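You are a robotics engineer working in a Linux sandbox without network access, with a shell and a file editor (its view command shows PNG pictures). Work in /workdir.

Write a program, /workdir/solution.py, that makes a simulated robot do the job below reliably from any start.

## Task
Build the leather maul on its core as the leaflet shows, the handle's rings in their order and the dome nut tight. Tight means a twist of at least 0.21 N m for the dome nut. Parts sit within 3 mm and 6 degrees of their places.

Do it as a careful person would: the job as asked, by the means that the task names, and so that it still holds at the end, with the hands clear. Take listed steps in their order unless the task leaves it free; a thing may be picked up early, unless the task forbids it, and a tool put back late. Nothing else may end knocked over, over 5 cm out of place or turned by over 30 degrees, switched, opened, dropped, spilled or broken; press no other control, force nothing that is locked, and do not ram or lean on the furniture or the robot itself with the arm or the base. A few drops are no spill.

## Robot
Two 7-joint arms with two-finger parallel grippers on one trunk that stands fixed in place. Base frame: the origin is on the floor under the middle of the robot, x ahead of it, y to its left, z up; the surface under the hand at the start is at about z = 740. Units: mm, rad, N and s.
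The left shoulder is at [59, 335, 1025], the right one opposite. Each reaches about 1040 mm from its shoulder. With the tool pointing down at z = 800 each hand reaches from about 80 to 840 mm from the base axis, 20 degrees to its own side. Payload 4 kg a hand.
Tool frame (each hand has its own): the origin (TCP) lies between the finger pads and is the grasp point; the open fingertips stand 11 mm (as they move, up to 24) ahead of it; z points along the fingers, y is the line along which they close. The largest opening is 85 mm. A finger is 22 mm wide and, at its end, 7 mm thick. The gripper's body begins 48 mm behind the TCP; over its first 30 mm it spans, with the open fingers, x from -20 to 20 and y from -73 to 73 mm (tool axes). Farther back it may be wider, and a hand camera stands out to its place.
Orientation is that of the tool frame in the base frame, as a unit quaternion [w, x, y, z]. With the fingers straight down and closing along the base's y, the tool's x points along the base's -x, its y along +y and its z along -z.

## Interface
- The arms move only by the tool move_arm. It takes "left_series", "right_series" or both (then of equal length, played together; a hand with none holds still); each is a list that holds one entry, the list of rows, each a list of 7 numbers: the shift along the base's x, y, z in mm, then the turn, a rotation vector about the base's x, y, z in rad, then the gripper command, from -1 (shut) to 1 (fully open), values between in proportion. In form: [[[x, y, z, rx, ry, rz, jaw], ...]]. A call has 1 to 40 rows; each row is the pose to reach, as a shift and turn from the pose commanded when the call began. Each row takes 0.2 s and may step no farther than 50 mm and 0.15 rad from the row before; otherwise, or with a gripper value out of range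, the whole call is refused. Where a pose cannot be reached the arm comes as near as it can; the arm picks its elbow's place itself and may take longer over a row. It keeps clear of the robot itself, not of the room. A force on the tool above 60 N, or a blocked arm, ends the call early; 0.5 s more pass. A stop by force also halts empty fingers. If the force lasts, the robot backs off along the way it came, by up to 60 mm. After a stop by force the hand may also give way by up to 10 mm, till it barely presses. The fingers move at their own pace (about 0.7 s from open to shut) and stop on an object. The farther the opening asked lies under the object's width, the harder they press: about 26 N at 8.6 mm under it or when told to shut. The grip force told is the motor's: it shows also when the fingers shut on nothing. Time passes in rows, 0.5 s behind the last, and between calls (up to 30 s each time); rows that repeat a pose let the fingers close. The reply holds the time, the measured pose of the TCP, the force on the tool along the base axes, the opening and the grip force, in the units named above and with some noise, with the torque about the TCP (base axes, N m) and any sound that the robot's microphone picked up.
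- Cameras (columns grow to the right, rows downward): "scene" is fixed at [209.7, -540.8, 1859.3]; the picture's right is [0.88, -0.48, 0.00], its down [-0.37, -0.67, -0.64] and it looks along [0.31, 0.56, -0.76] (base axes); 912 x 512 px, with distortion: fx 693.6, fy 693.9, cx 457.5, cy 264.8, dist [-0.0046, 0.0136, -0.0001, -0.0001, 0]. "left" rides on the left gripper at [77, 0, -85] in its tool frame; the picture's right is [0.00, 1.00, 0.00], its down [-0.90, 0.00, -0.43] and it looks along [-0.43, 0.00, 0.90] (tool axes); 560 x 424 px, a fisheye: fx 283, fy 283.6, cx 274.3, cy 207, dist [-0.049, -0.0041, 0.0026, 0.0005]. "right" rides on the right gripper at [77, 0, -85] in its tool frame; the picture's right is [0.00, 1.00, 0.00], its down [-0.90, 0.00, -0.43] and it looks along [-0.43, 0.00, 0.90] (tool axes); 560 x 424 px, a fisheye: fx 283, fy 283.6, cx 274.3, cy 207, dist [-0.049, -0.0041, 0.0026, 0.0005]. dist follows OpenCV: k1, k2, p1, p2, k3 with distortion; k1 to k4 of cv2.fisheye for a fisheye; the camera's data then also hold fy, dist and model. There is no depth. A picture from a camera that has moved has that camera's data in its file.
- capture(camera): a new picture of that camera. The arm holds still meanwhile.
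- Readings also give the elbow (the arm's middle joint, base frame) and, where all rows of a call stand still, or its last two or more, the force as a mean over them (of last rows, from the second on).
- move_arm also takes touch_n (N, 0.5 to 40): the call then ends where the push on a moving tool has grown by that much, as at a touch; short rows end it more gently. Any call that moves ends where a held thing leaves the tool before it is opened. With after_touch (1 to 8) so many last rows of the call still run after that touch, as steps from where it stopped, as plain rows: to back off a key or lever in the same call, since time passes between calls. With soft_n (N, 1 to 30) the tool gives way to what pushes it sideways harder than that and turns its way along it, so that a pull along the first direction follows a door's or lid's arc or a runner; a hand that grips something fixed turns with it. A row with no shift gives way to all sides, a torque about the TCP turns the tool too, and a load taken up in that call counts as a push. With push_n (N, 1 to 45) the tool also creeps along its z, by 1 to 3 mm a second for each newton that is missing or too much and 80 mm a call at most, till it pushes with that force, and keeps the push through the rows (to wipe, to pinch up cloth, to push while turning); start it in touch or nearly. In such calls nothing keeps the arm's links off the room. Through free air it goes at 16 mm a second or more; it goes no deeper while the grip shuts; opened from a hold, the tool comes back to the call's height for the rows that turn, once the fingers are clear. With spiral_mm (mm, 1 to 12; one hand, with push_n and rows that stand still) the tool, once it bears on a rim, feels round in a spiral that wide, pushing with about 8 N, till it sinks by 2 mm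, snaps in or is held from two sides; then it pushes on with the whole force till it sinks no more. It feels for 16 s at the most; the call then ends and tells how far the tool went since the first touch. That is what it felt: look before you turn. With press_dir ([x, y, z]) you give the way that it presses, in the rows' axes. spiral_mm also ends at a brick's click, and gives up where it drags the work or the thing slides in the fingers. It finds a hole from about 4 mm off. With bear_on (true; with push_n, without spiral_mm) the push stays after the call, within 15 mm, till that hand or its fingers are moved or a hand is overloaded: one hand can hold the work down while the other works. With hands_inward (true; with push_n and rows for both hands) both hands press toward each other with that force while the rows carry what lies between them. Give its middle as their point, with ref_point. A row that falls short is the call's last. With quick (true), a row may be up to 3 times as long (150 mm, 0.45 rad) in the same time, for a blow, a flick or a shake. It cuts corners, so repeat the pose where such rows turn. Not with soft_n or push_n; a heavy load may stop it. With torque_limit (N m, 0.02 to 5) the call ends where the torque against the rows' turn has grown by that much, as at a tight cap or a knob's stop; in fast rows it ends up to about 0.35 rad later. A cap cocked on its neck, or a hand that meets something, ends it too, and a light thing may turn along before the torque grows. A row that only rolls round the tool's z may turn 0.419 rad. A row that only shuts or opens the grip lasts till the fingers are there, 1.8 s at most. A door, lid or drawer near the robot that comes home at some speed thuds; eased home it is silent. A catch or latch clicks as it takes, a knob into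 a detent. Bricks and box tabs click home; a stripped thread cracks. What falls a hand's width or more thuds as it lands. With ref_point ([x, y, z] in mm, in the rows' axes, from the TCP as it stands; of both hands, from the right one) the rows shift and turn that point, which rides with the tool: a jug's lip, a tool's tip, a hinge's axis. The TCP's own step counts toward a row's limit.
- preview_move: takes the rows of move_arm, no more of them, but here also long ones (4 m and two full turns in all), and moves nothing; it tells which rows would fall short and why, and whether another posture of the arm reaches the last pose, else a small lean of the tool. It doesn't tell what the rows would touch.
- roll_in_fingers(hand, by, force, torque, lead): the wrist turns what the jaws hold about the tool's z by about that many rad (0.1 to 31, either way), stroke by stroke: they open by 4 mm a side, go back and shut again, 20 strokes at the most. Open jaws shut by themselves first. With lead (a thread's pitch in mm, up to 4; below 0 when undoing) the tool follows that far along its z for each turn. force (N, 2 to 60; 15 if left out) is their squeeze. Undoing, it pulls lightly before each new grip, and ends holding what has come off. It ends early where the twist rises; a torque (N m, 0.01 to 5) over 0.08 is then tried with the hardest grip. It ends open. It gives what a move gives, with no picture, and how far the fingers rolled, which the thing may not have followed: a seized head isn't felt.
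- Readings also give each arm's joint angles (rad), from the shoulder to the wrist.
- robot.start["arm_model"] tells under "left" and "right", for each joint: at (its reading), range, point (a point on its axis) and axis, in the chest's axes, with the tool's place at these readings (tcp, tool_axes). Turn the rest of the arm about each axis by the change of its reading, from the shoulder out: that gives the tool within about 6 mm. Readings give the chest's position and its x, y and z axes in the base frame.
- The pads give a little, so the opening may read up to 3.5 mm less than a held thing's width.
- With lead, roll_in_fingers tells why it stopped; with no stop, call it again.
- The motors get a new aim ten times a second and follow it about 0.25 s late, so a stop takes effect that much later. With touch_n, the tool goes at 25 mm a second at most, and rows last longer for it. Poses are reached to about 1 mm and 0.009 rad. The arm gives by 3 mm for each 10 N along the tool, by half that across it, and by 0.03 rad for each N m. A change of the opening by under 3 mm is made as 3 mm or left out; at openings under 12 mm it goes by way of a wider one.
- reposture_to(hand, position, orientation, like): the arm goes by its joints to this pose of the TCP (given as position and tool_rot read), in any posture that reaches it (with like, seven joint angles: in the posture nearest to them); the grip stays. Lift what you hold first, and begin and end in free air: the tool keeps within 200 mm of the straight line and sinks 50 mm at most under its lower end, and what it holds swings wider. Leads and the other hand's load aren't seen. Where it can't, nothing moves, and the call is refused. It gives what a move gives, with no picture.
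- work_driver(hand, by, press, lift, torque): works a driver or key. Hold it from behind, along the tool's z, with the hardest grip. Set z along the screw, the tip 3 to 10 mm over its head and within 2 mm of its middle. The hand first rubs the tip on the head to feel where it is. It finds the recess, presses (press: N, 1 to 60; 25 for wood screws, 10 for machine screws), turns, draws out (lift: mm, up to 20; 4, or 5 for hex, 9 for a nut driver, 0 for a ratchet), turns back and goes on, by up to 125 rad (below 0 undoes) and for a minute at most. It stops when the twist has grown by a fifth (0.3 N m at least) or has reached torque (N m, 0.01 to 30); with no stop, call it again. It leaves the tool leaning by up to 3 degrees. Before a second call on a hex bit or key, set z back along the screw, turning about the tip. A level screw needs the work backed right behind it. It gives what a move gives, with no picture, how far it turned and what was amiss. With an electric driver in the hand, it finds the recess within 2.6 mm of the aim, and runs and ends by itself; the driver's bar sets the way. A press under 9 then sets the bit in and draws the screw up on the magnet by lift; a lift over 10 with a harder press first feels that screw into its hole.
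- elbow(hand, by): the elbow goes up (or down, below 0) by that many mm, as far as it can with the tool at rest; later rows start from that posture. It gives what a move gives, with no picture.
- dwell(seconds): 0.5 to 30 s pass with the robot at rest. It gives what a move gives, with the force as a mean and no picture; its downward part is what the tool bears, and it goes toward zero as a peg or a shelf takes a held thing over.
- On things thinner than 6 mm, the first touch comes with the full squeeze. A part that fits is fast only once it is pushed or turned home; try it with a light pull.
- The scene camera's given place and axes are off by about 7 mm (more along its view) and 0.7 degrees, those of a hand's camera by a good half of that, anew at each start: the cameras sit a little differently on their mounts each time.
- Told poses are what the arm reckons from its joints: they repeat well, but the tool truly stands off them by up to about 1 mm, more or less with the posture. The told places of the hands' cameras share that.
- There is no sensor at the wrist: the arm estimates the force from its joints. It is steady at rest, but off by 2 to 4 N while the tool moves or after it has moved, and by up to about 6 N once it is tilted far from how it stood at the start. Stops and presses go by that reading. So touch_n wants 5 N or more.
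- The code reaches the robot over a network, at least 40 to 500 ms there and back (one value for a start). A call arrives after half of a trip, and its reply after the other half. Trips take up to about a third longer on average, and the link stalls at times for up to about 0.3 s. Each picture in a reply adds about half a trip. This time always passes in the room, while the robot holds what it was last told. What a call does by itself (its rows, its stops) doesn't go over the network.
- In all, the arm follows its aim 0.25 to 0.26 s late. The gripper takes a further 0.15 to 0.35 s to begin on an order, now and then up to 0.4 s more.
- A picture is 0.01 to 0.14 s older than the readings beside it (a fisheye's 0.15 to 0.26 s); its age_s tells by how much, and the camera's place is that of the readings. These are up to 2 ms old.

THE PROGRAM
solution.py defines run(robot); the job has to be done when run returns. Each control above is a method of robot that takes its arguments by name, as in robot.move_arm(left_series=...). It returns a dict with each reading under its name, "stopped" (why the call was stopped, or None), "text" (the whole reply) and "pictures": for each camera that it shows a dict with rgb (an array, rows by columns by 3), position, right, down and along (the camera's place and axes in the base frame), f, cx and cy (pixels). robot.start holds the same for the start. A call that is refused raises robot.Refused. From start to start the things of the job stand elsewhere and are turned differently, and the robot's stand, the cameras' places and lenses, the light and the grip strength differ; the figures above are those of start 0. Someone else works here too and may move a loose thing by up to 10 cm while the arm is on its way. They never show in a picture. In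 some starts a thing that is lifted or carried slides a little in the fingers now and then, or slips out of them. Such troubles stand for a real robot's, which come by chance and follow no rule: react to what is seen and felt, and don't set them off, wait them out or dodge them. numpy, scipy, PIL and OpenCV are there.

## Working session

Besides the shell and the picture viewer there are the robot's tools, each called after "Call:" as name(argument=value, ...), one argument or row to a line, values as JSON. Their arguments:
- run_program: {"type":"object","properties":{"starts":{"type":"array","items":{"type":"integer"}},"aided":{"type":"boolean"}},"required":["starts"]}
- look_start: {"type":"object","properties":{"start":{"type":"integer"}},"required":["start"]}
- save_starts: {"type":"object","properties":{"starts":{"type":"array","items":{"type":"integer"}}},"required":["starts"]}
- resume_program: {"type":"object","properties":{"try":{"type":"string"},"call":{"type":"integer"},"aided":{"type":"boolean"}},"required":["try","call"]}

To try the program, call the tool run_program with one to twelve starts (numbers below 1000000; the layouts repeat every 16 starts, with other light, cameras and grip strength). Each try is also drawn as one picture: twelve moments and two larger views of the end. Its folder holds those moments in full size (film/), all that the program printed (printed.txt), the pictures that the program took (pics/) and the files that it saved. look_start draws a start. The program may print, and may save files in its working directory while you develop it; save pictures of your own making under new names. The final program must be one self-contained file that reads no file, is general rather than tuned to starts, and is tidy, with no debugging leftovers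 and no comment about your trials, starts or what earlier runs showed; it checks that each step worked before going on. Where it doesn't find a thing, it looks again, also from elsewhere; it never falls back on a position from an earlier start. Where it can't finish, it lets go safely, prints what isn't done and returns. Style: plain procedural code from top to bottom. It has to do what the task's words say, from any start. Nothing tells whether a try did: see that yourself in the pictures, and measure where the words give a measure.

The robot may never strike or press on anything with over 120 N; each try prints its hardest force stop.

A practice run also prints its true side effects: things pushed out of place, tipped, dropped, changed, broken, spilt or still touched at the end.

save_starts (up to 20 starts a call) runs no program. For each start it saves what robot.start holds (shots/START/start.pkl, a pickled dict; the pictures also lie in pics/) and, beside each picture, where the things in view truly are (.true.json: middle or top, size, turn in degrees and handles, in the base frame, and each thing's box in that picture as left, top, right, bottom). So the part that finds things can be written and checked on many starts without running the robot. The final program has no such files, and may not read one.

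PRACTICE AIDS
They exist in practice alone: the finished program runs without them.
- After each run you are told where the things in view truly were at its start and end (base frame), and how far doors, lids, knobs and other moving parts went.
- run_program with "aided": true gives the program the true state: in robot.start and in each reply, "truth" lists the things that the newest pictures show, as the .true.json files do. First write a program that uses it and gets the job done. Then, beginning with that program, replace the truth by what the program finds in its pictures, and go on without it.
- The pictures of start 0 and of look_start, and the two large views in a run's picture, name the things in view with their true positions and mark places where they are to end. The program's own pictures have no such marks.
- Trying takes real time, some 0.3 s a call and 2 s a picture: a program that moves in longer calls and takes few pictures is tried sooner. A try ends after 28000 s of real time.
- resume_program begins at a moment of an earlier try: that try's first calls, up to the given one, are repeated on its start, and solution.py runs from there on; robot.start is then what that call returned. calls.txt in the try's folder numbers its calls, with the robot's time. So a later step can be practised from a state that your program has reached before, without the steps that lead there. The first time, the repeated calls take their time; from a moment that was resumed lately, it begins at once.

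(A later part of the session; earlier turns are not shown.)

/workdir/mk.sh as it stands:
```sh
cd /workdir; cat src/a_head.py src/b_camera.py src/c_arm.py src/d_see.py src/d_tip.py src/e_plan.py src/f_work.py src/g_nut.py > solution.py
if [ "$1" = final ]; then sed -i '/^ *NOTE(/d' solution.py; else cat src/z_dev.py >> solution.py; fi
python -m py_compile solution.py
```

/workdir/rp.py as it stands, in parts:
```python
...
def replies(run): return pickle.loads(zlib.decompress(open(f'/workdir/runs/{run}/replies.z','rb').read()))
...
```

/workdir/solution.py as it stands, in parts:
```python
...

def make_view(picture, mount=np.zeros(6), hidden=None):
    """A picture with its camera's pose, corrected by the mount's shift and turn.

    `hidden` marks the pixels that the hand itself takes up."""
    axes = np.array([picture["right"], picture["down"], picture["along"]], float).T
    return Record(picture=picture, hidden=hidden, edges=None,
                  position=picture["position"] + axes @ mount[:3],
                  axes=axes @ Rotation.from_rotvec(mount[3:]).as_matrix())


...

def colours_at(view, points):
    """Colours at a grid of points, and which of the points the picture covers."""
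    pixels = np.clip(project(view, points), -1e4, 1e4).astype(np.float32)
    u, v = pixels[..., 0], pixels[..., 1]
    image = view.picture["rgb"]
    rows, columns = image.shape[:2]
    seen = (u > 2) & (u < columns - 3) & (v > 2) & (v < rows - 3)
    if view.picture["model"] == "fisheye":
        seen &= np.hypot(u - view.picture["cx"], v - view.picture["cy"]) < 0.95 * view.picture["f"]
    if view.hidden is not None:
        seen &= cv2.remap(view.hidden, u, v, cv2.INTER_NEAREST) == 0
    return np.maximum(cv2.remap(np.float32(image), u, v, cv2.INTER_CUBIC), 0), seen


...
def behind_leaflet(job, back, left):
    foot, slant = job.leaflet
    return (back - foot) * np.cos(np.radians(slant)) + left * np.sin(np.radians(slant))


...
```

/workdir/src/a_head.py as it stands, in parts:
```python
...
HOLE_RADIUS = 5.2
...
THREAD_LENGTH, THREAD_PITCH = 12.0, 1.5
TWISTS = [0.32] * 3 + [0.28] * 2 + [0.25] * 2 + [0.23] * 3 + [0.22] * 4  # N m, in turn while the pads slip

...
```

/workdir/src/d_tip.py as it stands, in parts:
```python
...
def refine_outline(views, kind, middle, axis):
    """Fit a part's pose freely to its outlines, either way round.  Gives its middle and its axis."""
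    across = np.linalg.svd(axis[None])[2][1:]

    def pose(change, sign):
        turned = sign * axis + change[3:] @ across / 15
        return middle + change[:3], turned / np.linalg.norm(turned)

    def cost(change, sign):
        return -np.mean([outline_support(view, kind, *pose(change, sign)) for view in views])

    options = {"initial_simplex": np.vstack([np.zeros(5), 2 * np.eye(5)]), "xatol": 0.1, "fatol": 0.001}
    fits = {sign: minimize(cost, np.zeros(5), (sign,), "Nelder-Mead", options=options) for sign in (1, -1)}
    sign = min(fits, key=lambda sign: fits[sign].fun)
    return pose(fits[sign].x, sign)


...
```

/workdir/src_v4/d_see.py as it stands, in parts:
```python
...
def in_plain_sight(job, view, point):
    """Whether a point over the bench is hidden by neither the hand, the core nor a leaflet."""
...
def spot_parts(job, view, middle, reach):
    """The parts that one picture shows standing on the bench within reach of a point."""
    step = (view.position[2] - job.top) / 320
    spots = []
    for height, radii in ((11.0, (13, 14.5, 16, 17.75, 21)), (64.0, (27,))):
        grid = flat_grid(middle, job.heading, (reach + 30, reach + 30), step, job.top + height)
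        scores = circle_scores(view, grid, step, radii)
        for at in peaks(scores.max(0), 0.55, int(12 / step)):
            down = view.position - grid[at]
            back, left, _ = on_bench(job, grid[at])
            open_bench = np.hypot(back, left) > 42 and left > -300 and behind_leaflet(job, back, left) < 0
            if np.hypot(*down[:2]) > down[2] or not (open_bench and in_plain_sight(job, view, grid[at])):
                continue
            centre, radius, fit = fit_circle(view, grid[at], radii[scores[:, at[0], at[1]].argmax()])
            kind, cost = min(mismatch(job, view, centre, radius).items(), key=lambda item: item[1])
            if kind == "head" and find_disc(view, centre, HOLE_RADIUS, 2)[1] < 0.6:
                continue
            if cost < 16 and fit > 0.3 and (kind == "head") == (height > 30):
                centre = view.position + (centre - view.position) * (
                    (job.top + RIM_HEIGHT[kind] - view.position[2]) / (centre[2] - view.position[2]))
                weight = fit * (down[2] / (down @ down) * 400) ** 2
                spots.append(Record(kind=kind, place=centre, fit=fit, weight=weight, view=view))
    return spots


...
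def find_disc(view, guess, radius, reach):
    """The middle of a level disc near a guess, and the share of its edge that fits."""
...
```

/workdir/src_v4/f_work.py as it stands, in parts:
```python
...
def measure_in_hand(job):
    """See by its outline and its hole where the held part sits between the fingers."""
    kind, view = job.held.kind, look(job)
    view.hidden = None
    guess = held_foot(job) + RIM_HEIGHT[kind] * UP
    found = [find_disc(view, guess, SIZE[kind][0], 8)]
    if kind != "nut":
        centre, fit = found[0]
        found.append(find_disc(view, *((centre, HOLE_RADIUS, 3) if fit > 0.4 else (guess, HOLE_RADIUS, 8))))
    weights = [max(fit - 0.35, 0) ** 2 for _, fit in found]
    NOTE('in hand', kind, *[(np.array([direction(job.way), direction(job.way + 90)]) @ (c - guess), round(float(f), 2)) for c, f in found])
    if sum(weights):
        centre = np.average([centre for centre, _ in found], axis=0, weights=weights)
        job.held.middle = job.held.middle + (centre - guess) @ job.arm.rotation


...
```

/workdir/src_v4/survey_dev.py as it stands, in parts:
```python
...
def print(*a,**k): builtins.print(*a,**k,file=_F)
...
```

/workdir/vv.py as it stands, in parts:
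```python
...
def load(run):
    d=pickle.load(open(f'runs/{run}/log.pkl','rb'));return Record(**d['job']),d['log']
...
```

View /workdir/runs/031_start105/film.png

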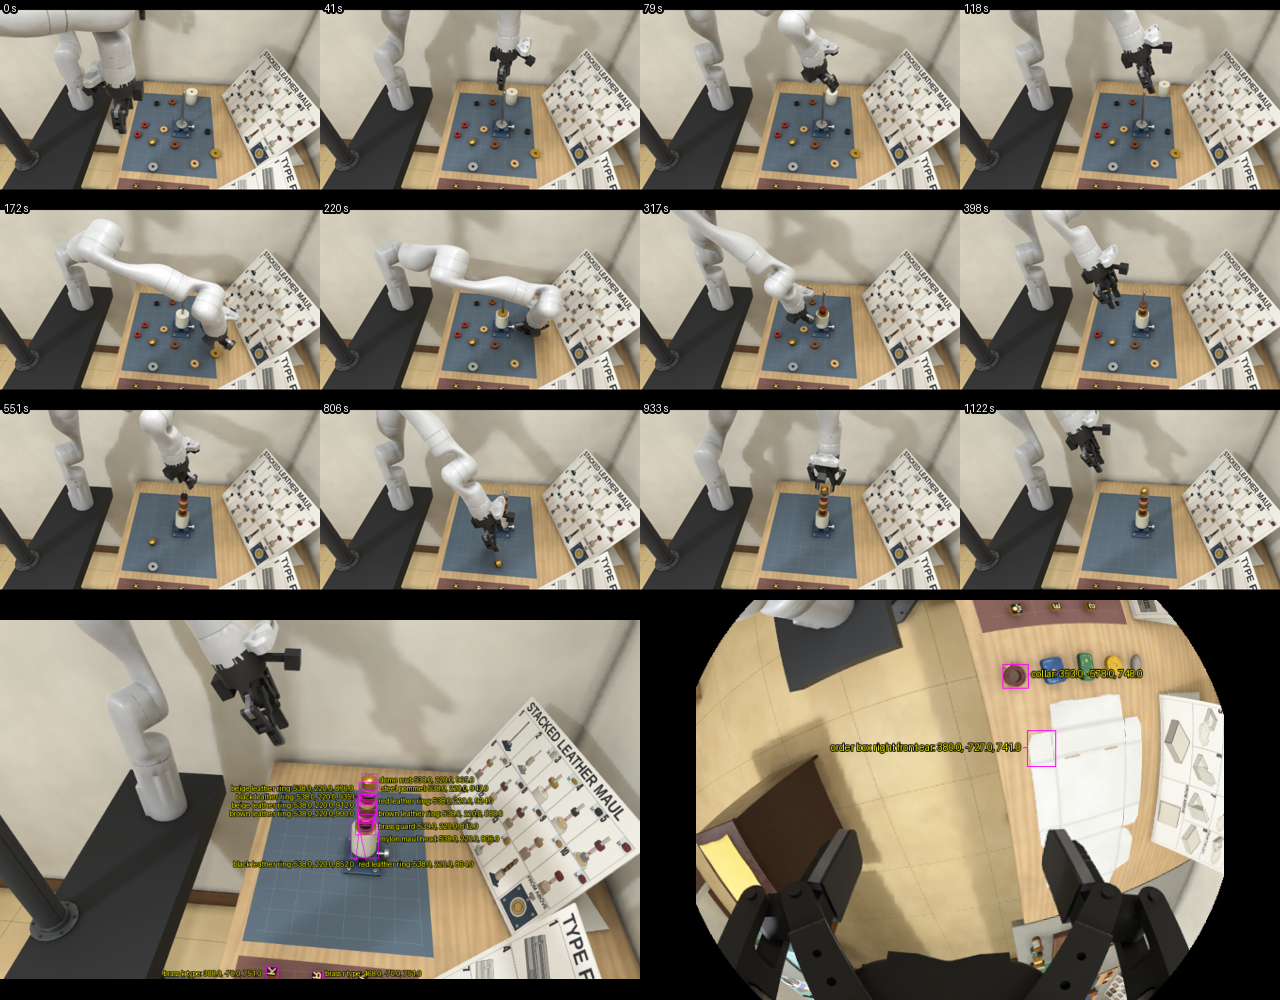

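```bash
cd /workdir; grep -h "roll_in_fingers" runs/030_*/dbg.txt | sed 's/^\[[^]]*\] *//; s/ F \[.*//' | sed "s/'hand': '[a-z]*', //" | sed -E 's/rolled[^.;]*[0-9.]+ rad/rolled X rad/' | sort | uniq -c | sort -rn | cut -c1-300 | head -30; python - <<'EOF'
import pickle,zlib,glob,collections
c=collections.Counter()
for f in glob.glob('/workdir/runs/030_*/replies.z'):
    for x in pickle.loads(zlib.decompress(open(f,'rb').read()))[1:]:
        if x[0]=='roll_in_fingers': c[x[1]['stopped']]+=1
print(c)
EOF
```

```text
     19 roll_in_fingers {'by': 12, 'torque': 0.1, 'force': 15, 'lead': 1.5} | fingers rolled: 12.008 strokes: 5
      5 roll_in_fingers {'by': 12, 'torque': 0.1, 'force': 15, 'lead': 1.5} | fingers rolled: 12.008 strokes: 6
      5 roll_in_fingers {'by': 1, 'torque': 0.32, 'force': 60, 'lead': 1.5} | fingers rolled: 0.995 strokes: 1
      5 roll_in_fingers {'by': 1, 'torque': 0.32, 'force': 60, 'lead': 1.5} | fingers rolled: 0.017 strokes: 2 stopped: the twist at the wrist rose to the torque asked for
      3 roll_in_fingers {'by': 12, 'torque': 0.1, 'force': 15, 'lead': 1.5} | fingers rolled: 3.735 strokes: 4 stopped: the twist at the wrist rose to the torque asked for
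      3 roll_in_fingers {'by': 12, 'torque': 0.1, 'force': 15, 'lead': 1.5} | fingers rolled: 3.491 strokes: 4 stopped: the twist at the wrist rose to the torque asked for
      2 roll_in_fingers {'by': 1, 'torque': 0.32, 'force': 60, 'lead': 1.5} | fingers rolled: 0.995 strokes: 2
      2 roll_in_fingers {'by': 1, 'torque': 0.28, 'force': 60, 'lead': 1.5} | fingers rolled: 0.995 strokes: 1
      2 roll_in_fingers {'by': 1, 'torque': 0.25, 'force': 60, 'lead': 1.5} | fingers rolled: 0.995 strokes: 1
      1 roll_in_fingers {'by': 12, 'torque': 0.1, 'force': 15, 'lead': 1.5} | fingers rolled: 3.927 strokes: 4 stopped: the twist at the wrist rose to the torque asked for
      1 roll_in_fingers {'by': 12, 'torque': 0.1, 'force': 15, 'lead': 1.5} | fingers rolled: 3.578 strokes: 4 stopped: the twist at the wrist rose to the torque asked for
      1 roll_in_fingers {'by': 1, 'torque': 0.32, 'force': 60, 'lead': 1.5} | fingers rolled: 0.995 strokes: 3
      1 roll_in_fingers {'by': 1, 'torque': 0.32, 'force': 60, 'lead': 1.5} | fingers rolled: 0.035 strokes: 2 stopped: the twist at the wrist rose to the torque asked for
      1 roll_in_fingers {'by': 1, 'torque': 0.28, 'force': 60, 'lead': 1.5} | fingers rolled: 0.262 strokes: 2 stopped: the twist at the wrist rose to the torque asked for
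      1 roll_in_fingers {'by': 1, 'torque': 0.23, 'force': 60, 'lead': 1.5} | fingers rolled: 0.367 strokes: 2 stopped: the twist at the wrist rose to the torque asked for
Counter({None: 36, 'the twist at the wrist rose to the torque asked for': 16})
```

Call:
run_program(
  starts=[112,113,114,115,116,117,118,119],
)

```text
start 112: the program ran to its end; ended at 860 s after 287 calls; force stops 0; side effects: none; picture: runs/032_start112/film.png
truly, at the start (base frame, mm): nylon maul head middle [826.0, 240.0, 772.0], turned -132.0 degrees; brass guard middle [546.0, 33.0, 744.0], turned 29.0 degrees; black leather ring middle [675.0, -24.0, 746.0], turned -68.0 degrees; red leather ring middle [508.0, 134.0, 746.0], turned 125.0 degrees; beige leather ring middle [420.0, 353.0, 746.0], turned -65.0 degrees; brown leather ring middle [521.0, 207.0, 746.0], turned -165.0 degrees; brown leather ring middle [792.0, 157.0, 746.0], turned 58.0 degrees; beige leather ring middle [536.0, 370.0, 746.0], turned 82.0 degrees; red leather ring middle [428.0, 40.0, 746.0], turned 102.0 degrees; black leather ring middle [732.0, 200.0, 746.0], turned 27.0 degrees; steel pommel middle [711.0, 117.0, 746.0], turned -19.0 degrees; dome nut middle [623.0, 44.0, 751.0], turned 148.0 degrees; brass k type middle [488.0, -120.0, 751.0], turned -90.0 degrees; brass i type middle [488.0, -175.0, 751.0], turned -90.0 degrees; brass r type middle [568.0, -120.0, 751.0], turned -90.0 degrees; end stop middle [488.0, -268.0, 747.0], turned -90.0 degrees
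truly, at the end (base frame, mm): nylon maul head middle [639.0, 170.0, 806.0], turned -141.0 degrees; brass guard middle [638.0, 170.0, 842.0], turned 35.0 degrees; black leather ring middle [638.0, 170.0, 935.0], turned -53.0 degrees; red leather ring middle [638.0, 170.0, 864.0], turned 79.0 degrees; beige leather ring middle [638.0, 170.0, 911.0], turned 167.0 degrees; brown leather ring middle [638.0, 170.0, 888.0], turned 135.0 degrees; brown leather ring middle [638.0, 170.0, 900.0], turned 48.0 degrees; beige leather ring middle [638.0, 170.0, 876.0], turned 0.0 degrees; red leather ring middle [639.0, 170.0, 923.0], turned 63.0 degrees; black leather ring middle [638.0, 170.0, 852.0], turned 95.0 degrees; steel pommel middle [638.0, 170.0, 947.0], turned -15.0 degrees; dome nut middle [638.0, 170.0, 965.0], turned 15.0 degrees; brass k type middle [488.0, -120.0, 751.0], turned -90.0 degrees; brass r type middle [568.0, -120.0, 751.0], turned -90.0 degrees
Setback: the nut part has slipped.
The maul is built and its nut is tight.

start 113: the program ran to its end; ended at 1042 s after 308 calls; force stops 0; side effects: none; picture: runs/032_start113/film.png
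truly, at the start (base frame, mm): nylon maul head middle [442.0, 355.0, 772.0], turned -150.0 degrees; brass guard middle [479.0, 22.0, 744.0], turned -149.0 degrees; black leather ring middle [607.0, 48.0, 746.0], turned -8.0 degrees; red leather ring middle [490.0, 244.0, 746.0], turned 132.0 degrees; beige leather ring middle [663.0, 286.0, 746.0], turned 143.0 degrees; brown leather ring middle [429.0, -66.0, 746.0], turned -43.0 degrees; brown leather ring middle [519.0, 297.0, 746.0], turned -91.0 degrees; beige leather ring middle [480.0, 85.0, 746.0], turned 12.0 degrees; red leather ring middle [412.0, 237.0, 746.0], turned 141.0 degrees; black leather ring middle [692.0, 10.0, 746.0], turned -158.0 degrees; steel pommel middle [717.0, 158.0, 746.0], turned 64.0 degrees; dome nut middle [557.0, 21.0, 751.0], turned 100.0 degrees; brass k type middle [438.0, -120.0, 751.0], turned -90.0 degrees; brass r type middle [518.0, -120.0, 751.0], turned -90.0 degrees; brass i type middle [438.0, -175.0, 751.0], turned -90.0 degrees
truly, at the end (base frame, mm): nylon maul head middle [588.0, 170.0, 806.0], turned 101.0 degrees; brass guard middle [588.0, 170.0, 842.0], turned -28.0 degrees; black leather ring middle [588.0, 170.0, 852.0], turned 22.0 degrees; red leather ring middle [588.0, 170.0, 864.0], turned -105.0 degrees; beige leather ring middle [589.0, 170.0, 876.0], turned -172.0 degrees; brown leather ring middle [589.0, 170.0, 900.0], turned 76.0 degrees; brown leather ring middle [588.0, 170.0, 888.0], turned -142.0 degrees; beige leather ring middle [588.0, 170.0, 912.0], turned 134.0 degrees; red leather ring middle [588.0, 170.0, 923.0], turned -52.0 degrees; black leather ring middle [588.0, 170.0, 935.0], turned -152.0 degrees; steel pommel middle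 [588.0, 171.0, 947.0], turned 67.0 degrees; dome nut middle [588.0, 170.0, 965.0], turned 25.0 degrees; collar middle [403.0, -628.0, 748.0], turned 110.0 degrees; brass k type middle [438.0, -120.0, 751.0], turned -90.0 degrees; brass r type middle [518.0, -120.0, 751.0], turned -90.0 degrees
Setback: the head part has slipped.
Setback: the head part has slipped.
Setback: the fingers missed the black part.
The maul is built and its nut is tight.

start 114: the program ran to its end; ended at 775 s after 269 calls; force stops 0; side effects: none; picture: runs/032_start114/film.png
truly, at the start (base frame, mm): nylon maul head middle [682.0, 266.0, 772.0], turned -89.0 degrees; brass guard middle [431.0, 115.0, 744.0], turned 25.0 degrees; black leather ring middle [725.0, 94.0, 746.0], turned -56.0 degrees; red leather ring middle [464.0, 429.0, 746.0], turned -82.0 degrees; beige leather ring middle [626.0, 34.0, 746.0], turned -52.0 degrees; brown leather ring middle [431.0, 34.0, 746.0], turned -157.0 degrees; brown leather ring middle [489.0, 339.0, 746.0], turned -96.0 degrees; beige leather ring middle [457.0, 191.0, 746.0], turned 24.0 degrees; red leather ring middle [398.0, 180.0, 746.0], turned 158.0 degrees; black leather ring middle [540.0, 125.0, 746.0], turned -137.0 degrees; steel pommel middle [663.0, 121.0, 746.0], turned -154.0 degrees; dome nut middle [656.0, 190.0, 751.0], turned -37.0 degrees; brass k type middle [438.0, -70.0, 751.0], turned -90.0 degrees; brass i type middle [438.0, -125.0, 751.0], turned -90.0 degrees; brass r type middle [518.0, -70.0, 751.0], turned -90.0 degrees; brass w type middle [598.0, -70.0, 751.0], turned -90.0 degrees
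truly, at the end (base frame, mm): nylon maul head middle [588.0, 220.0, 806.0], turned -47.0 degrees; red leather ring middle [587.0, 220.0, 924.0], turned -167.0 degrees; steel pommel middle [587.0, 220.0, 947.0], turned -127.0 degrees; dome nut middle [588.0, 220.0, 965.0], turned -107.0 degrees; brass k type middle [438.0, -70.0, 751.0], turned -90.0 degrees; collar middle [403.0, -578.0, 748.0], turned 110.0 degrees; brass r type middle [518.0, -70.0, 751.0], turned -90.0 degrees
The maul is built and its nut is tight.

start 115: the program ran to its end; ended at 750 s after 275 calls; force stops 0; side effects: none; picture: runs/032_start115/film.png
truly, at the start (base frame, mm): nylon maul head middle [515.0, 231.0, 772.0], turned 27.0 degrees; brass guard middle [674.0, 263.0, 744.0], turned -113.0 degrees; black leather ring middle [649.0, 140.0, 746.0], turned 130.0 degrees; red leather ring middle [493.0, 304.0, 746.0], turned -107.0 degrees; beige leather ring middle [750.0, 216.0, 746.0], turned -121.0 degrees; brown leather ring middle [600.0, 212.0, 746.0], turned 32.0 degrees; brown leather ring middle [750.0, 352.0, 746.0], turned 165.0 degrees; beige leather ring middle [482.0, 509.0, 746.0], turned 151.0 degrees; red leather ring middle [400.0, 562.0, 746.0], turned 158.0 degrees; black leather ring middle [432.0, 248.0, 746.0], turned 74.0 degrees; steel pommel middle [448.0, 420.0, 746.0], turned 66.0 degrees; dome nut middle [407.0, 109.0, 751.0], turned -129.0 degrees; brass k type middle [438.0, 30.0, 751.0], turned -90.0 degrees; brass i type middle [438.0, -25.0, 751.0], turned -90.0 degrees; brass r type middle [518.0, 30.0, 751.0], turned -90.0 degrees; end stop middle [438.0, -118.0, 747.0], turned -90.0 degrees
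truly, at the end (base frame, mm): nylon maul head middle [588.0, 320.0, 806.0], turned -3.0 degrees; brass guard middle [589.0, 320.0, 842.0], turned -128.0 degrees; red leather ring middle [588.0, 321.0, 864.0], turned 172.0 degrees; beige leather ring middle [588.0, 320.0, 911.0], turned -132.0 degrees; brown leather ring middle [587.0, 320.0, 888.0], turned 14.0 degrees; brown leather ring middle [588.0, 320.0, 900.0], turned 143.0 degrees; beige leather ring middle [588.0, 320.0, 876.0], turned 84.0 degrees; red leather ring middle [588.0, 320.0, 923.0], turned 54.0 degrees; black leather ring middle [588.0, 320.0, 852.0], turned 5.0 degrees; steel pommel middle [588.0, 320.0, 947.0], turned -18.0 degrees; dome nut middle [588.0, 320.0, 965.0], turned 112.0 degrees; brass k type middle [438.0, 30.0, 751.0], turned -90.0 degrees; brass r type middle [518.0, 30.0, 751.0], turned -90.0 degrees
Setback: the fingers missed the red part.
The maul is built and its nut is tight.

start 116: the program ran to its end; ended at 771 s after 256 calls; force stops 0; side effects: none; picture: runs/032_start116/film.png
truly, at the start (base frame, mm): nylon maul head middle [478.0, 129.0, 772.0], turned -109.0 degrees; brass guard middle [698.0, 149.0, 744.0], turned 12.0 degrees; black leather ring middle [589.0, -47.0, 746.0], turned -12.0 degrees; red leather ring middle [692.0, 305.0, 746.0], turned -128.0 degrees; beige leather ring middle [696.0, -55.0, 746.0], turned -131.0 degrees; brown leather ring middle [588.0, 324.0, 746.0], turned -111.0 degrees; brown leather ring middle [429.0, -56.0, 746.0], turned -132.0 degrees; beige leather ring middle [371.0, 197.0, 746.0], turned -126.0 degrees; red leather ring middle [564.0, 37.0, 746.0], turned -4.0 degrees;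 black leather ring middle [450.0, 285.0, 746.0], turned 63.0 degrees; steel pommel middle [710.0, 71.0, 746.0], turned -110.0 degrees; dome nut middle [442.0, 15.0, 751.0], turned 59.0 degrees; purse middle [481.0, -628.0, 749.0], turned -86.0 degrees; key case middle [554.0, -628.0, 749.0], turned -95.0 degrees; collar middle [403.0, -628.0, 748.0], turned 110.0 degrees; tape measure middle [623.0, -631.0, 748.0], turned -120.0 degrees
truly, at the end (base frame, mm): nylon maul head middle [588.0, 170.0, 806.0], turned -142.0 degrees; steel pommel middle [588.0, 169.0, 947.0], turned -84.0 degrees; dome nut middle [588.0, 170.0, 965.0], turned -20.0 degrees; collar middle [403.0, -628.0, 748.0], turned 110.0 degrees; brass k type middle [438.0, -120.0, 751.0], turned -90.0 degrees; brass r type middle [518.0, -120.0, 751.0], turned -90.0 degrees
The maul is built and its nut is tight.

start 117: the program ran to its end; ended at 764 s after 282 calls; force stops 0; side effects: none; picture: runs/032_start117/film.png
truly, at the start (base frame, mm): nylon maul head middle [587.0, 363.0, 772.0], turned -27.0 degrees; brass guard middle [681.0, 408.0, 744.0], turned 156.0 degrees; black leather ring middle [598.0, 88.0, 746.0], turned -112.0 degrees; red leather ring middle [743.0, 210.0, 746.0], turned -1.0 degrees; beige leather ring middle [437.0, 134.0, 746.0], turned -151.0 degrees; brown leather ring middle [469.0, 203.0, 746.0], turned -102.0 degrees; brown leather ring middle [535.0, 107.0, 746.0], turned 45.0 degrees; beige leather ring middle [516.0, -31.0, 746.0], turned 153.0 degrees; red leather ring middle [797.0, 191.0, 746.0], turned -155.0 degrees; black leather ring middle [715.0, 149.0, 746.0], turned -164.0 degrees; steel pommel middle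 [700.0, 294.0, 746.0], turned -158.0 degrees; dome nut middle [761.0, 25.0, 751.0], turned -92.0 degrees; brass k type middle [488.0, -120.0, 751.0], turned -90.0 degrees
truly, at the end (base frame, mm): nylon maul head middle [638.0, 169.0, 806.0], turned -75.0 degrees; brass guard middle [638.0, 170.0, 842.0], turned 135.0 degrees; black leather ring middle [638.0, 170.0, 852.0], turned -173.0 degrees; red leather ring middle [638.0, 170.0, 864.0], turned 64.0 degrees; beige leather ring middle [638.0, 170.0, 876.0], turned 140.0 degrees; brown leather ring middle [638.0, 170.0, 900.0], turned 179.0 degrees; brown leather ring middle [638.0, 170.0, 888.0], turned 23.0 degrees; beige leather ring middle [638.0, 170.0, 912.0], turned 174.0 degrees; red leather ring middle [638.0, 170.0, 923.0], turned -168.0 degrees; black leather ring middle [638.0, 169.0, 935.0], turned -124.0 degrees; steel pommel middle [639.0, 170.0, 947.0], turned -161.0 degrees; dome nut middle [638.0, 170.0, 965.0], turned 157.0 degrees; brass k type middle [488.0, -120.0, 751.0], turned -90.0 degrees; brass r type middle [568.0, -120.0, 751.0], turned -90.0 degrees
The maul is built and its nut is tight.

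start 118: the program ran to its end; ended at 775 s after 293 calls; force stops 0; side effects: none; picture: runs/032_start118/film.png
truly, at the start (base frame, mm): nylon maul head middle [517.0, 292.0, 772.0], turned 152.0 degrees; brass guard middle [761.0, 340.0, 744.0], turned 180.0 degrees; black leather ring middle [738.0, 174.0, 746.0], turned 27.0 degrees; red leather ring middle [544.0, 223.0, 746.0], turned -10.0 degrees; beige leather ring middle [584.0, 64.0, 746.0], turned -143.0 degrees; brown leather ring middle [630.0, 339.0, 746.0], turned 128.0 degrees; brown leather ring middle [489.0, 84.0, 746.0], turned -138.0 degrees; beige leather ring middle [542.0, 152.0, 746.0], turned 86.0 degrees; red leather ring middle [452.0, 159.0, 746.0], turned 91.0 degrees; black leather ring middle [425.0, 262.0, 746.0], turned 110.0 degrees; steel pommel middle [742.0, -2.0, 746.0], turned 128.0 degrees; dome nut middle [781.0, 229.0, 751.0], turned 140.0 degrees; brass k type middle [488.0, -120.0, 751.0], turned -90.0 degrees; brass i type middle [488.0, -175.0, 751.0], turned -90.0 degrees
truly, at the end (base frame, mm): nylon maul head middle [638.0, 170.0, 806.0], turned 79.0 degrees; brass guard middle [638.0, 170.0, 842.0], turned 165.0 degrees; black leather ring middle [638.0, 170.0, 852.0], turned -8.0 degrees; red leather ring middle [638.0, 170.0, 864.0], turned -64.0 degrees; brown leather ring middle [638.0, 170.0, 888.0], turned 102.0 degrees; brown leather ring middle [638.0, 170.0, 900.0], turned -174.0 degrees; beige leather ring middle [638.0, 170.0, 876.0], turned 49.0 degrees; steel pommel middle [637.0, 170.0, 947.0], turned 129.0 degrees; dome nut middle [638.0, 170.0, 965.0], turned 12.0 degrees; brass k type middle [488.0,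 -120.0, 751.0], turned -90.0 degrees; brass r type middle [568.0, -120.0, 751.0], turned -90.0 degrees
Setback: the fingers missed the red part.
The maul is built and its nut is tight.

start 119: the program ran to its end; ended at 776 s after 252 calls; force stops 0; side effects: none; picture: runs/032_start119/film.png
truly, at the start (base frame, mm): nylon maul head middle [836.0, 184.0, 772.0], turned -142.0 degrees; brass guard middle [587.0, 284.0, 744.0], turned -79.0 degrees; black leather ring middle [477.0, 72.0, 746.0], turned -172.0 degrees; red leather ring middle [741.0, 144.0, 746.0], turned -125.0 degrees; beige leather ring middle [704.0, 327.0, 746.0], turned 153.0 degrees; brown leather ring middle [545.0, 95.0, 746.0], turned -92.0 degrees; brown leather ring middle [700.0, 391.0, 746.0], turned 109.0 degrees; beige leather ring middle [773.0, 298.0, 746.0], turned -7.0 degrees; red leather ring middle [492.0, 248.0, 746.0], turned -117.0 degrees; black leather ring middle [533.0, 167.0, 746.0], turned 28.0 degrees; steel pommel middle [538.0, 0.0, 746.0], turned -166.0 degrees; dome nut middle [694.0, 78.0, 751.0], turned 62.0 degrees; brass k type middle [538.0, -70.0, 751.0], turned -90.0 degrees; brass i type middle [538.0, -125.0, 751.0], turned -90.0 degrees
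truly, at the end (base frame, mm): nylon maul head middle [688.0, 219.0, 806.0], turned -129.0 degrees; brass guard middle [688.0, 220.0, 842.0], turned -115.0 degrees; black leather ring middle [689.0, 220.0, 935.0], turned 160.0 degrees; red leather ring middle [688.0, 220.0, 864.0], turned 171.0 degrees; beige leather ring middle [688.0, 220.0, 911.0], turned 175.0 degrees; brown leather ring middle [689.0, 220.0, 888.0], turned -106.0 degrees; brown leather ring middle [688.0, 220.0, 900.0], turned 84.0 degrees; beige leather ring middle [688.0, 220.0, 876.0], turned -5.0 degrees; red leather ring middle [688.0, 220.0, 923.0], turned 175.0 degrees; black leather ring middle [688.0, 220.0, 852.0], turned -13.0 degrees; steel pommel middle [688.0, 219.0, 947.0], turned -101.0 degrees; dome nut middle [688.0, 220.0, 965.0], turned -46.0 degrees; brass k type middle [538.0, -70.0, 751.0], turned -90.0 degrees; brass r type middle [618.0, -70.0, 751.0], turned -90.0 degrees
The maul is built and its nut is tight.
```

```bash
cd /workdir; ls runs/032_start116/pics | tail -8; ls runs/032_start116/film; cat > ends.py <<'EOF'
import sys,glob,json,cv2,numpy as np
G={};exec(open('solution.py').read(),G)
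# start: core x,y
cores=eval(sys.argv[2]);tiles=[]
for s,(x,y) in cores.items():
    run=glob.glob(f'runs/{sys.argv[1]}_start{s}')[0]
    best=None
    for f in sorted(glob.glob(run+'/pics/*.png')):
        d=json.load(open(f[:-4]+'.json'))
        if 'scene' in f: scene=d
    print(run,len(glob.glob(run+'/pics/*.png')),list(scene) if s==list(cores)[0] else '')
    pic={k:(np.array(v) if isinstance(v,list) else v) for k,v in scene.items()}
    im=cv2.imread(sorted(glob.glob(run+'/film/*.png'))[-1]);print(im.shape)
    pic['rgb']=im;pic.setdefault('model','x')
    v=G['make_view'](pic);u,w=G['project'](v,np.array([x,y,875.]))*im.shape[1]/912
    k=im.shape[1]/912
    t=cv2.getRectSubPix(im,(int(70*k),int(130*k)),(float(u),float(w)));t=cv2.resize(t,(350,650),interpolation=cv2.INTER_CUBIC)
    cv2.putText(t,str(s),(5,25),0,0.8,(0,0,255),2);tiles.append(t)
cv2.imwrite('v/ends.png',np.hstack(tiles))
EOF
python ends.py 032 "{114:(588,220),115:(588,320),116:(588,170),118:(638,170),117:(638,170)}"
```

```text
262_left.json
262_left.png
271_left.json
271_left.png
273_left.json
273_left.png
279_left.json
279_left.png
00_0s.png
01_30s.png
02_59s.png
03_103s.png
04_133s.png
05_175s.png
06_219s.png
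07_276s.png
08_348s.png
09_457s.png
10_588s.png
11_771s.png
runs/032_start114 52 ['position', 'right', 'down', 'along', 'f', 'cx', 'cy', 'fy', 'dist', 'model', 'age_s']
(400, 640, 3)
runs/032_start115 56 
(400, 640, 3)
runs/032_start116 51 
(400, 640, 3)
runs/032_start118 59 
(400, 640, 3)
runs/032_start117 53 
(400, 640, 3)
```

```bash
cd /workdir; python - <<'EOF'
import cv2,numpy as np
ims=[]
for s in (114,115,116,118):
    import glob
    im=cv2.imread(sorted(glob.glob(f'runs/032_start{s}/film/*.png'))[-1]);cv2.putText(im,str(s),(5,25),0,0.8,(0,0,255),2);ims.append(im)
cv2.imwrite('v/ends.png',np.vstack([np.hstack(ims[:2]),np.hstack(ims[2:])]))
EOF
```

```text
(no output)
```

View /workdir/v/ends.png

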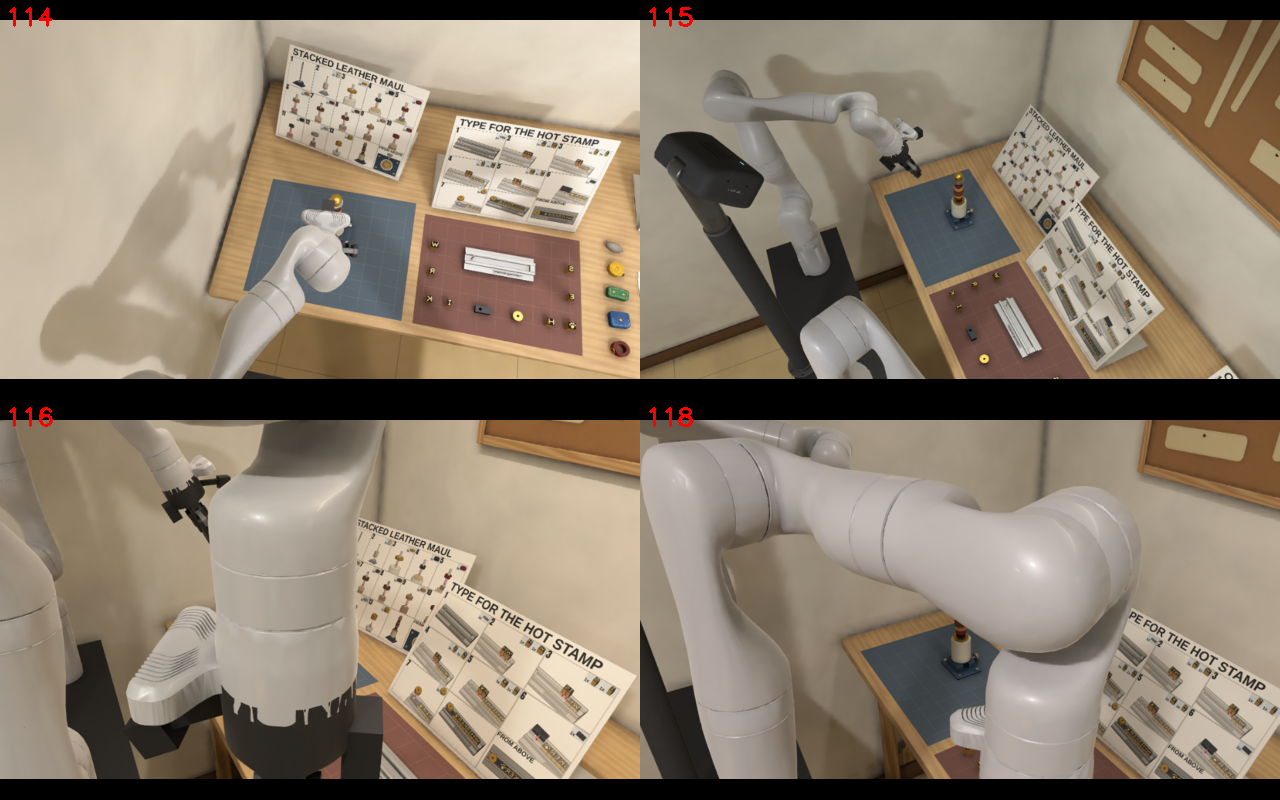

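```bash
cd /workdir; cat > ends.py <<'EOF'
import sys,glob,json,cv2,numpy as np
G={};exec(open('solution.py').read(),G)
cores=eval(sys.argv[2]);rows=[]
for s,(x,y) in cores.items():
    run=glob.glob(f'runs/{sys.argv[1]}_start{s}')[0];tiles=[]
    for f in sorted(glob.glob(run+'/pics/*.png')):
        d=json.load(open(f[:-4]+'.json'));pic={k:(np.array(v) if isinstance(v,list) else v) for k,v in d.items()}
        p=pic['position'];r=np.hypot(p[0]-x,p[1]-y)
        if 'scene' in f or not(118<r<142 and abs(p[2]-1130)<5 and p[0]<x-100 and abs(p[1]-y)<75): continue
        pic['rgb']=cv2.imread(f);v=G['make_view'](pic)
        c=np.array([x,y,880.]);a=c-p;a/=np.linalg.norm(a);rt=np.cross(a,[0,0,1]);rt/=np.linalg.norm(rt);up=np.cross(rt,a)
        w,u=np.mgrid[65:-65:-0.4,-24:24:0.4]
        t=np.uint8(np.clip(G['colours_at'](v,c+w[...,None]*up+u[...,None]*rt)[0]*1.3,0,255)).copy()
        cv2.putText(t,f"{s}/{f.split('/')[-1][:3]}",(2,15),0,0.5,(0,255,255),1);tiles.append(t)
    tiles=tiles[-11:];rows.append(np.hstack(tiles+[tiles[0]*0]*(11-len(tiles))))
cv2.imwrite('v/ends.png',np.vstack(rows))
EOF
python ends.py 032 "{114:(588,220),115:(588,320),116:(588,170),118:(638,170)}"
```

```text
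Traceback (most recent call last):
  File "/workdir/ends.py", line 15, in <module>
    tiles=tiles[-11:];rows.append(np.hstack(tiles+[tiles[0]*0]*(11-len(tiles))))
                                                   ~~~~~^^^
IndexError: list index out of range
```

View /workdir/v/ends.png

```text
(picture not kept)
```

```bash
cd /workdir; python - <<'EOF'
import json,glob,numpy as np
for f in sorted(glob.glob('runs/032_start116/pics/*.json'))[18:34]:
    d=json.load(open(f));print(f[-14:],np.round(np.array(d['position'])-[588,170,740]))
EOF
sed -i 's/118<r<142 and abs(p\[2\]-1130)<5 and p\[0\]<x-100 and abs(p\[1\]-y)<75/115<r<145 and abs(p[2]-1130)<12 and p[0]<x-40 and int(f.split("\/")[-1][:3])>35/' ends.py; python ends.py 032 "{114:(588,220),115:(588,320),116:(588,170),118:(638,170)}"
```

```text
/067_left.json [-119.  -55.  388.]
/072_left.json [133. -47. 204.]
/082_left.json [-23. -13. 374.]
/094_left.json [-121.  -54.  388.]
/096_left.json [-151.  141.  205.]
/103_left.json [-26. -13. 376.]
/114_left.json [-119.  -55.  388.]
/118_left.json [134. 141. 205.]
/127_left.json [-25. -13. 375.]
/136_left.json [-120.  -54.  388.]
/138_left.json [-241.   47.  205.]
/145_left.json [-25. -14. 376.]
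/156_left.json [-120.  -53.  388.]
/159_left.json [ 16. 181. 203.]
/168_left.json [-25. -14. 376.]
/177_left.json [-120.  -53.  389.]
```

View /workdir/v/ends.png

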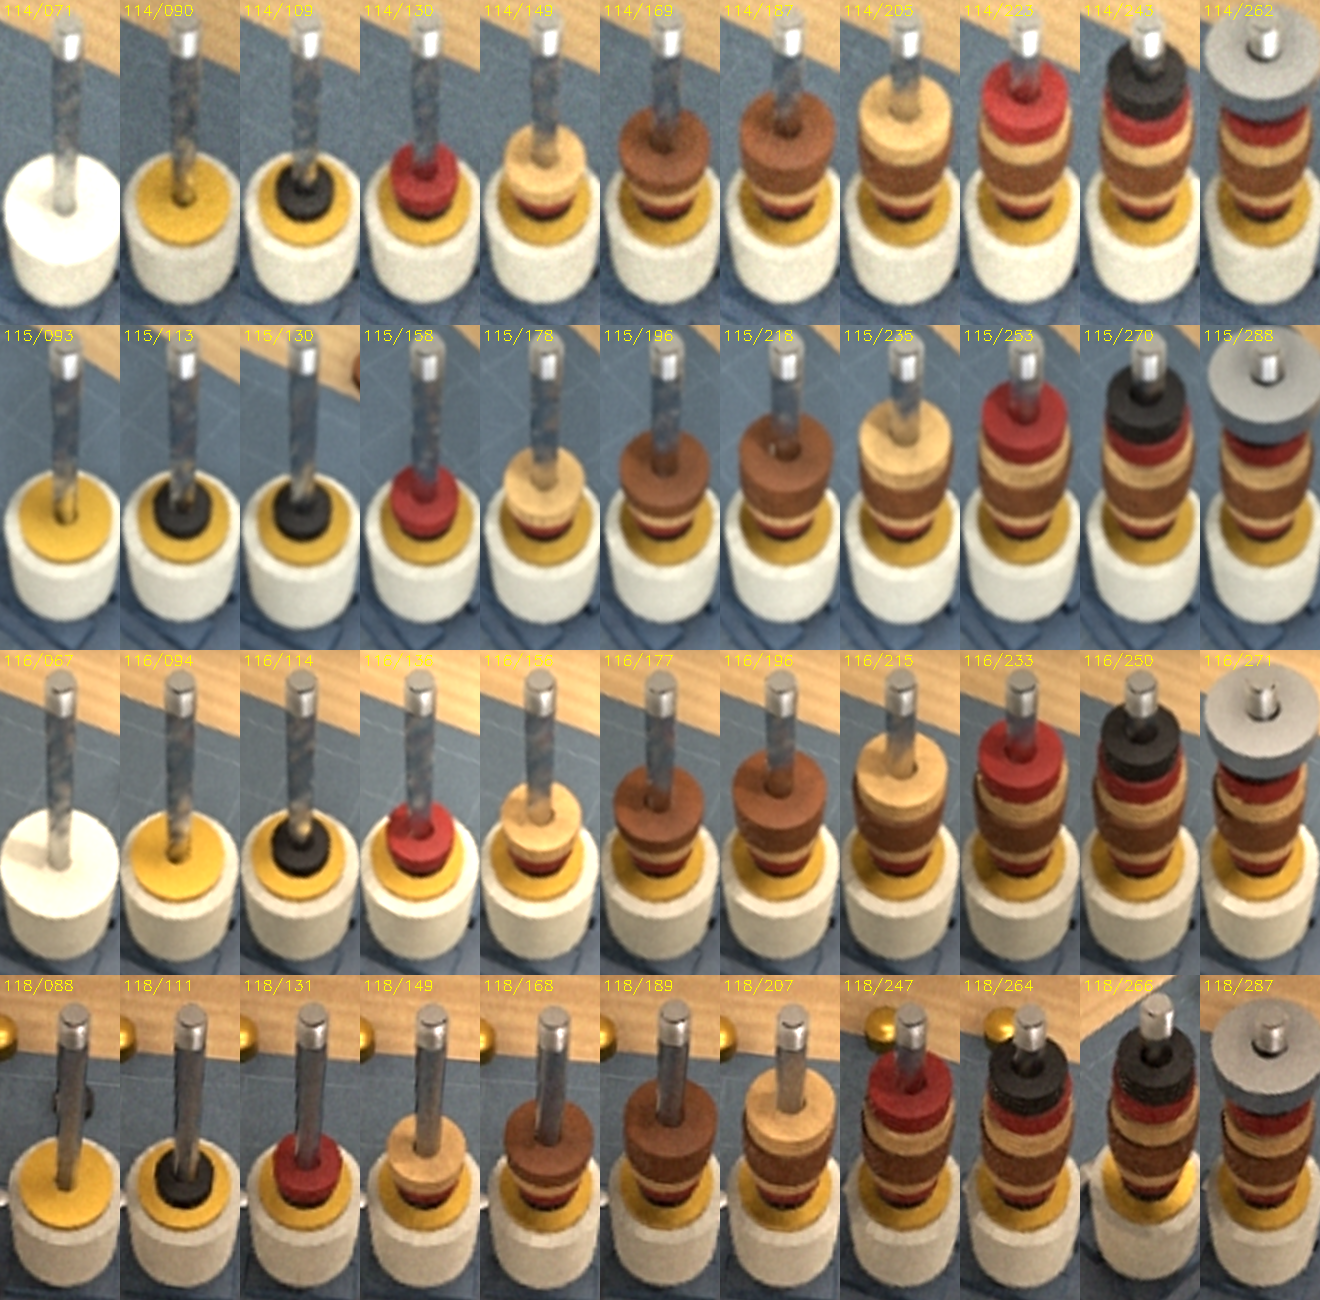

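```bash
cd /workdir; cp solution.py good_16of16.py; python - <<'EOF'
def sub(p,a,b):
    s=open(p).read();assert a in s,(p,a);open(p,'w').write(s.replace(a,b))
sub('src/a_head.py','TWISTS = [0.32] * 3 + [0.28] * 2 + [0.25] * 2 + [0.23] * 3 + [0.22] * 4  # N m, in turn while the pads slip',
 '# The twists (N m) that are asked of the nut in turn, for as long as the pads slip on it.\nTWISTS = [0.32] * 3 + [0.28] * 2 + [0.25] * 2 + [0.23] * 3 + [0.22] * 4')
sub('src/d_see.py','''            open_bench = np.hypot(back, left) > 42 and left > -300 and behind_leaflet(job, back, left) < 0
            if np.hypot(*down[:2]) > down[2] or not (open_bench and in_plain_sight(job, view, grid[at])):
                continue
''','''            if np.hypot(back, left) <= 42 or left <= -300 or behind_leaflet(job, back, left) >= 0:
                continue
            if np.hypot(*down[:2]) > down[2] or not in_plain_sight(job, view, grid[at]):
                continue
''')
sub('src/d_tip.py','''    fits = {sign: minimize(cost, np.zeros(5), (sign,), "Nelder-Mead", options=options) for sign in (1, -1)}''',
'''    fits = {sign: minimize(cost, np.zeros(5), (sign,), "Nelder-Mead", options=options)
            for sign in (1, -1)}''')
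sub('src/f_work.py','''        found.append(find_disc(view, *((centre, HOLE_RADIUS, 3) if fit > 0.4 else (guess, HOLE_RADIUS, 8))))''',
'''        near, reach = (centre, 3) if fit > 0.4 else (guess, 8)
        found.append(find_disc(view, near, HOLE_RADIUS, reach))''')
EOF
sh mk.sh final; python chk.py; diff good_16of16.py solution.py | wc -l; md5sum solution.py
```

```text
undefined set()
unused {'_'}
22
b1a21b9acb12dbe9f0642972dd6f1372  solution.py
```

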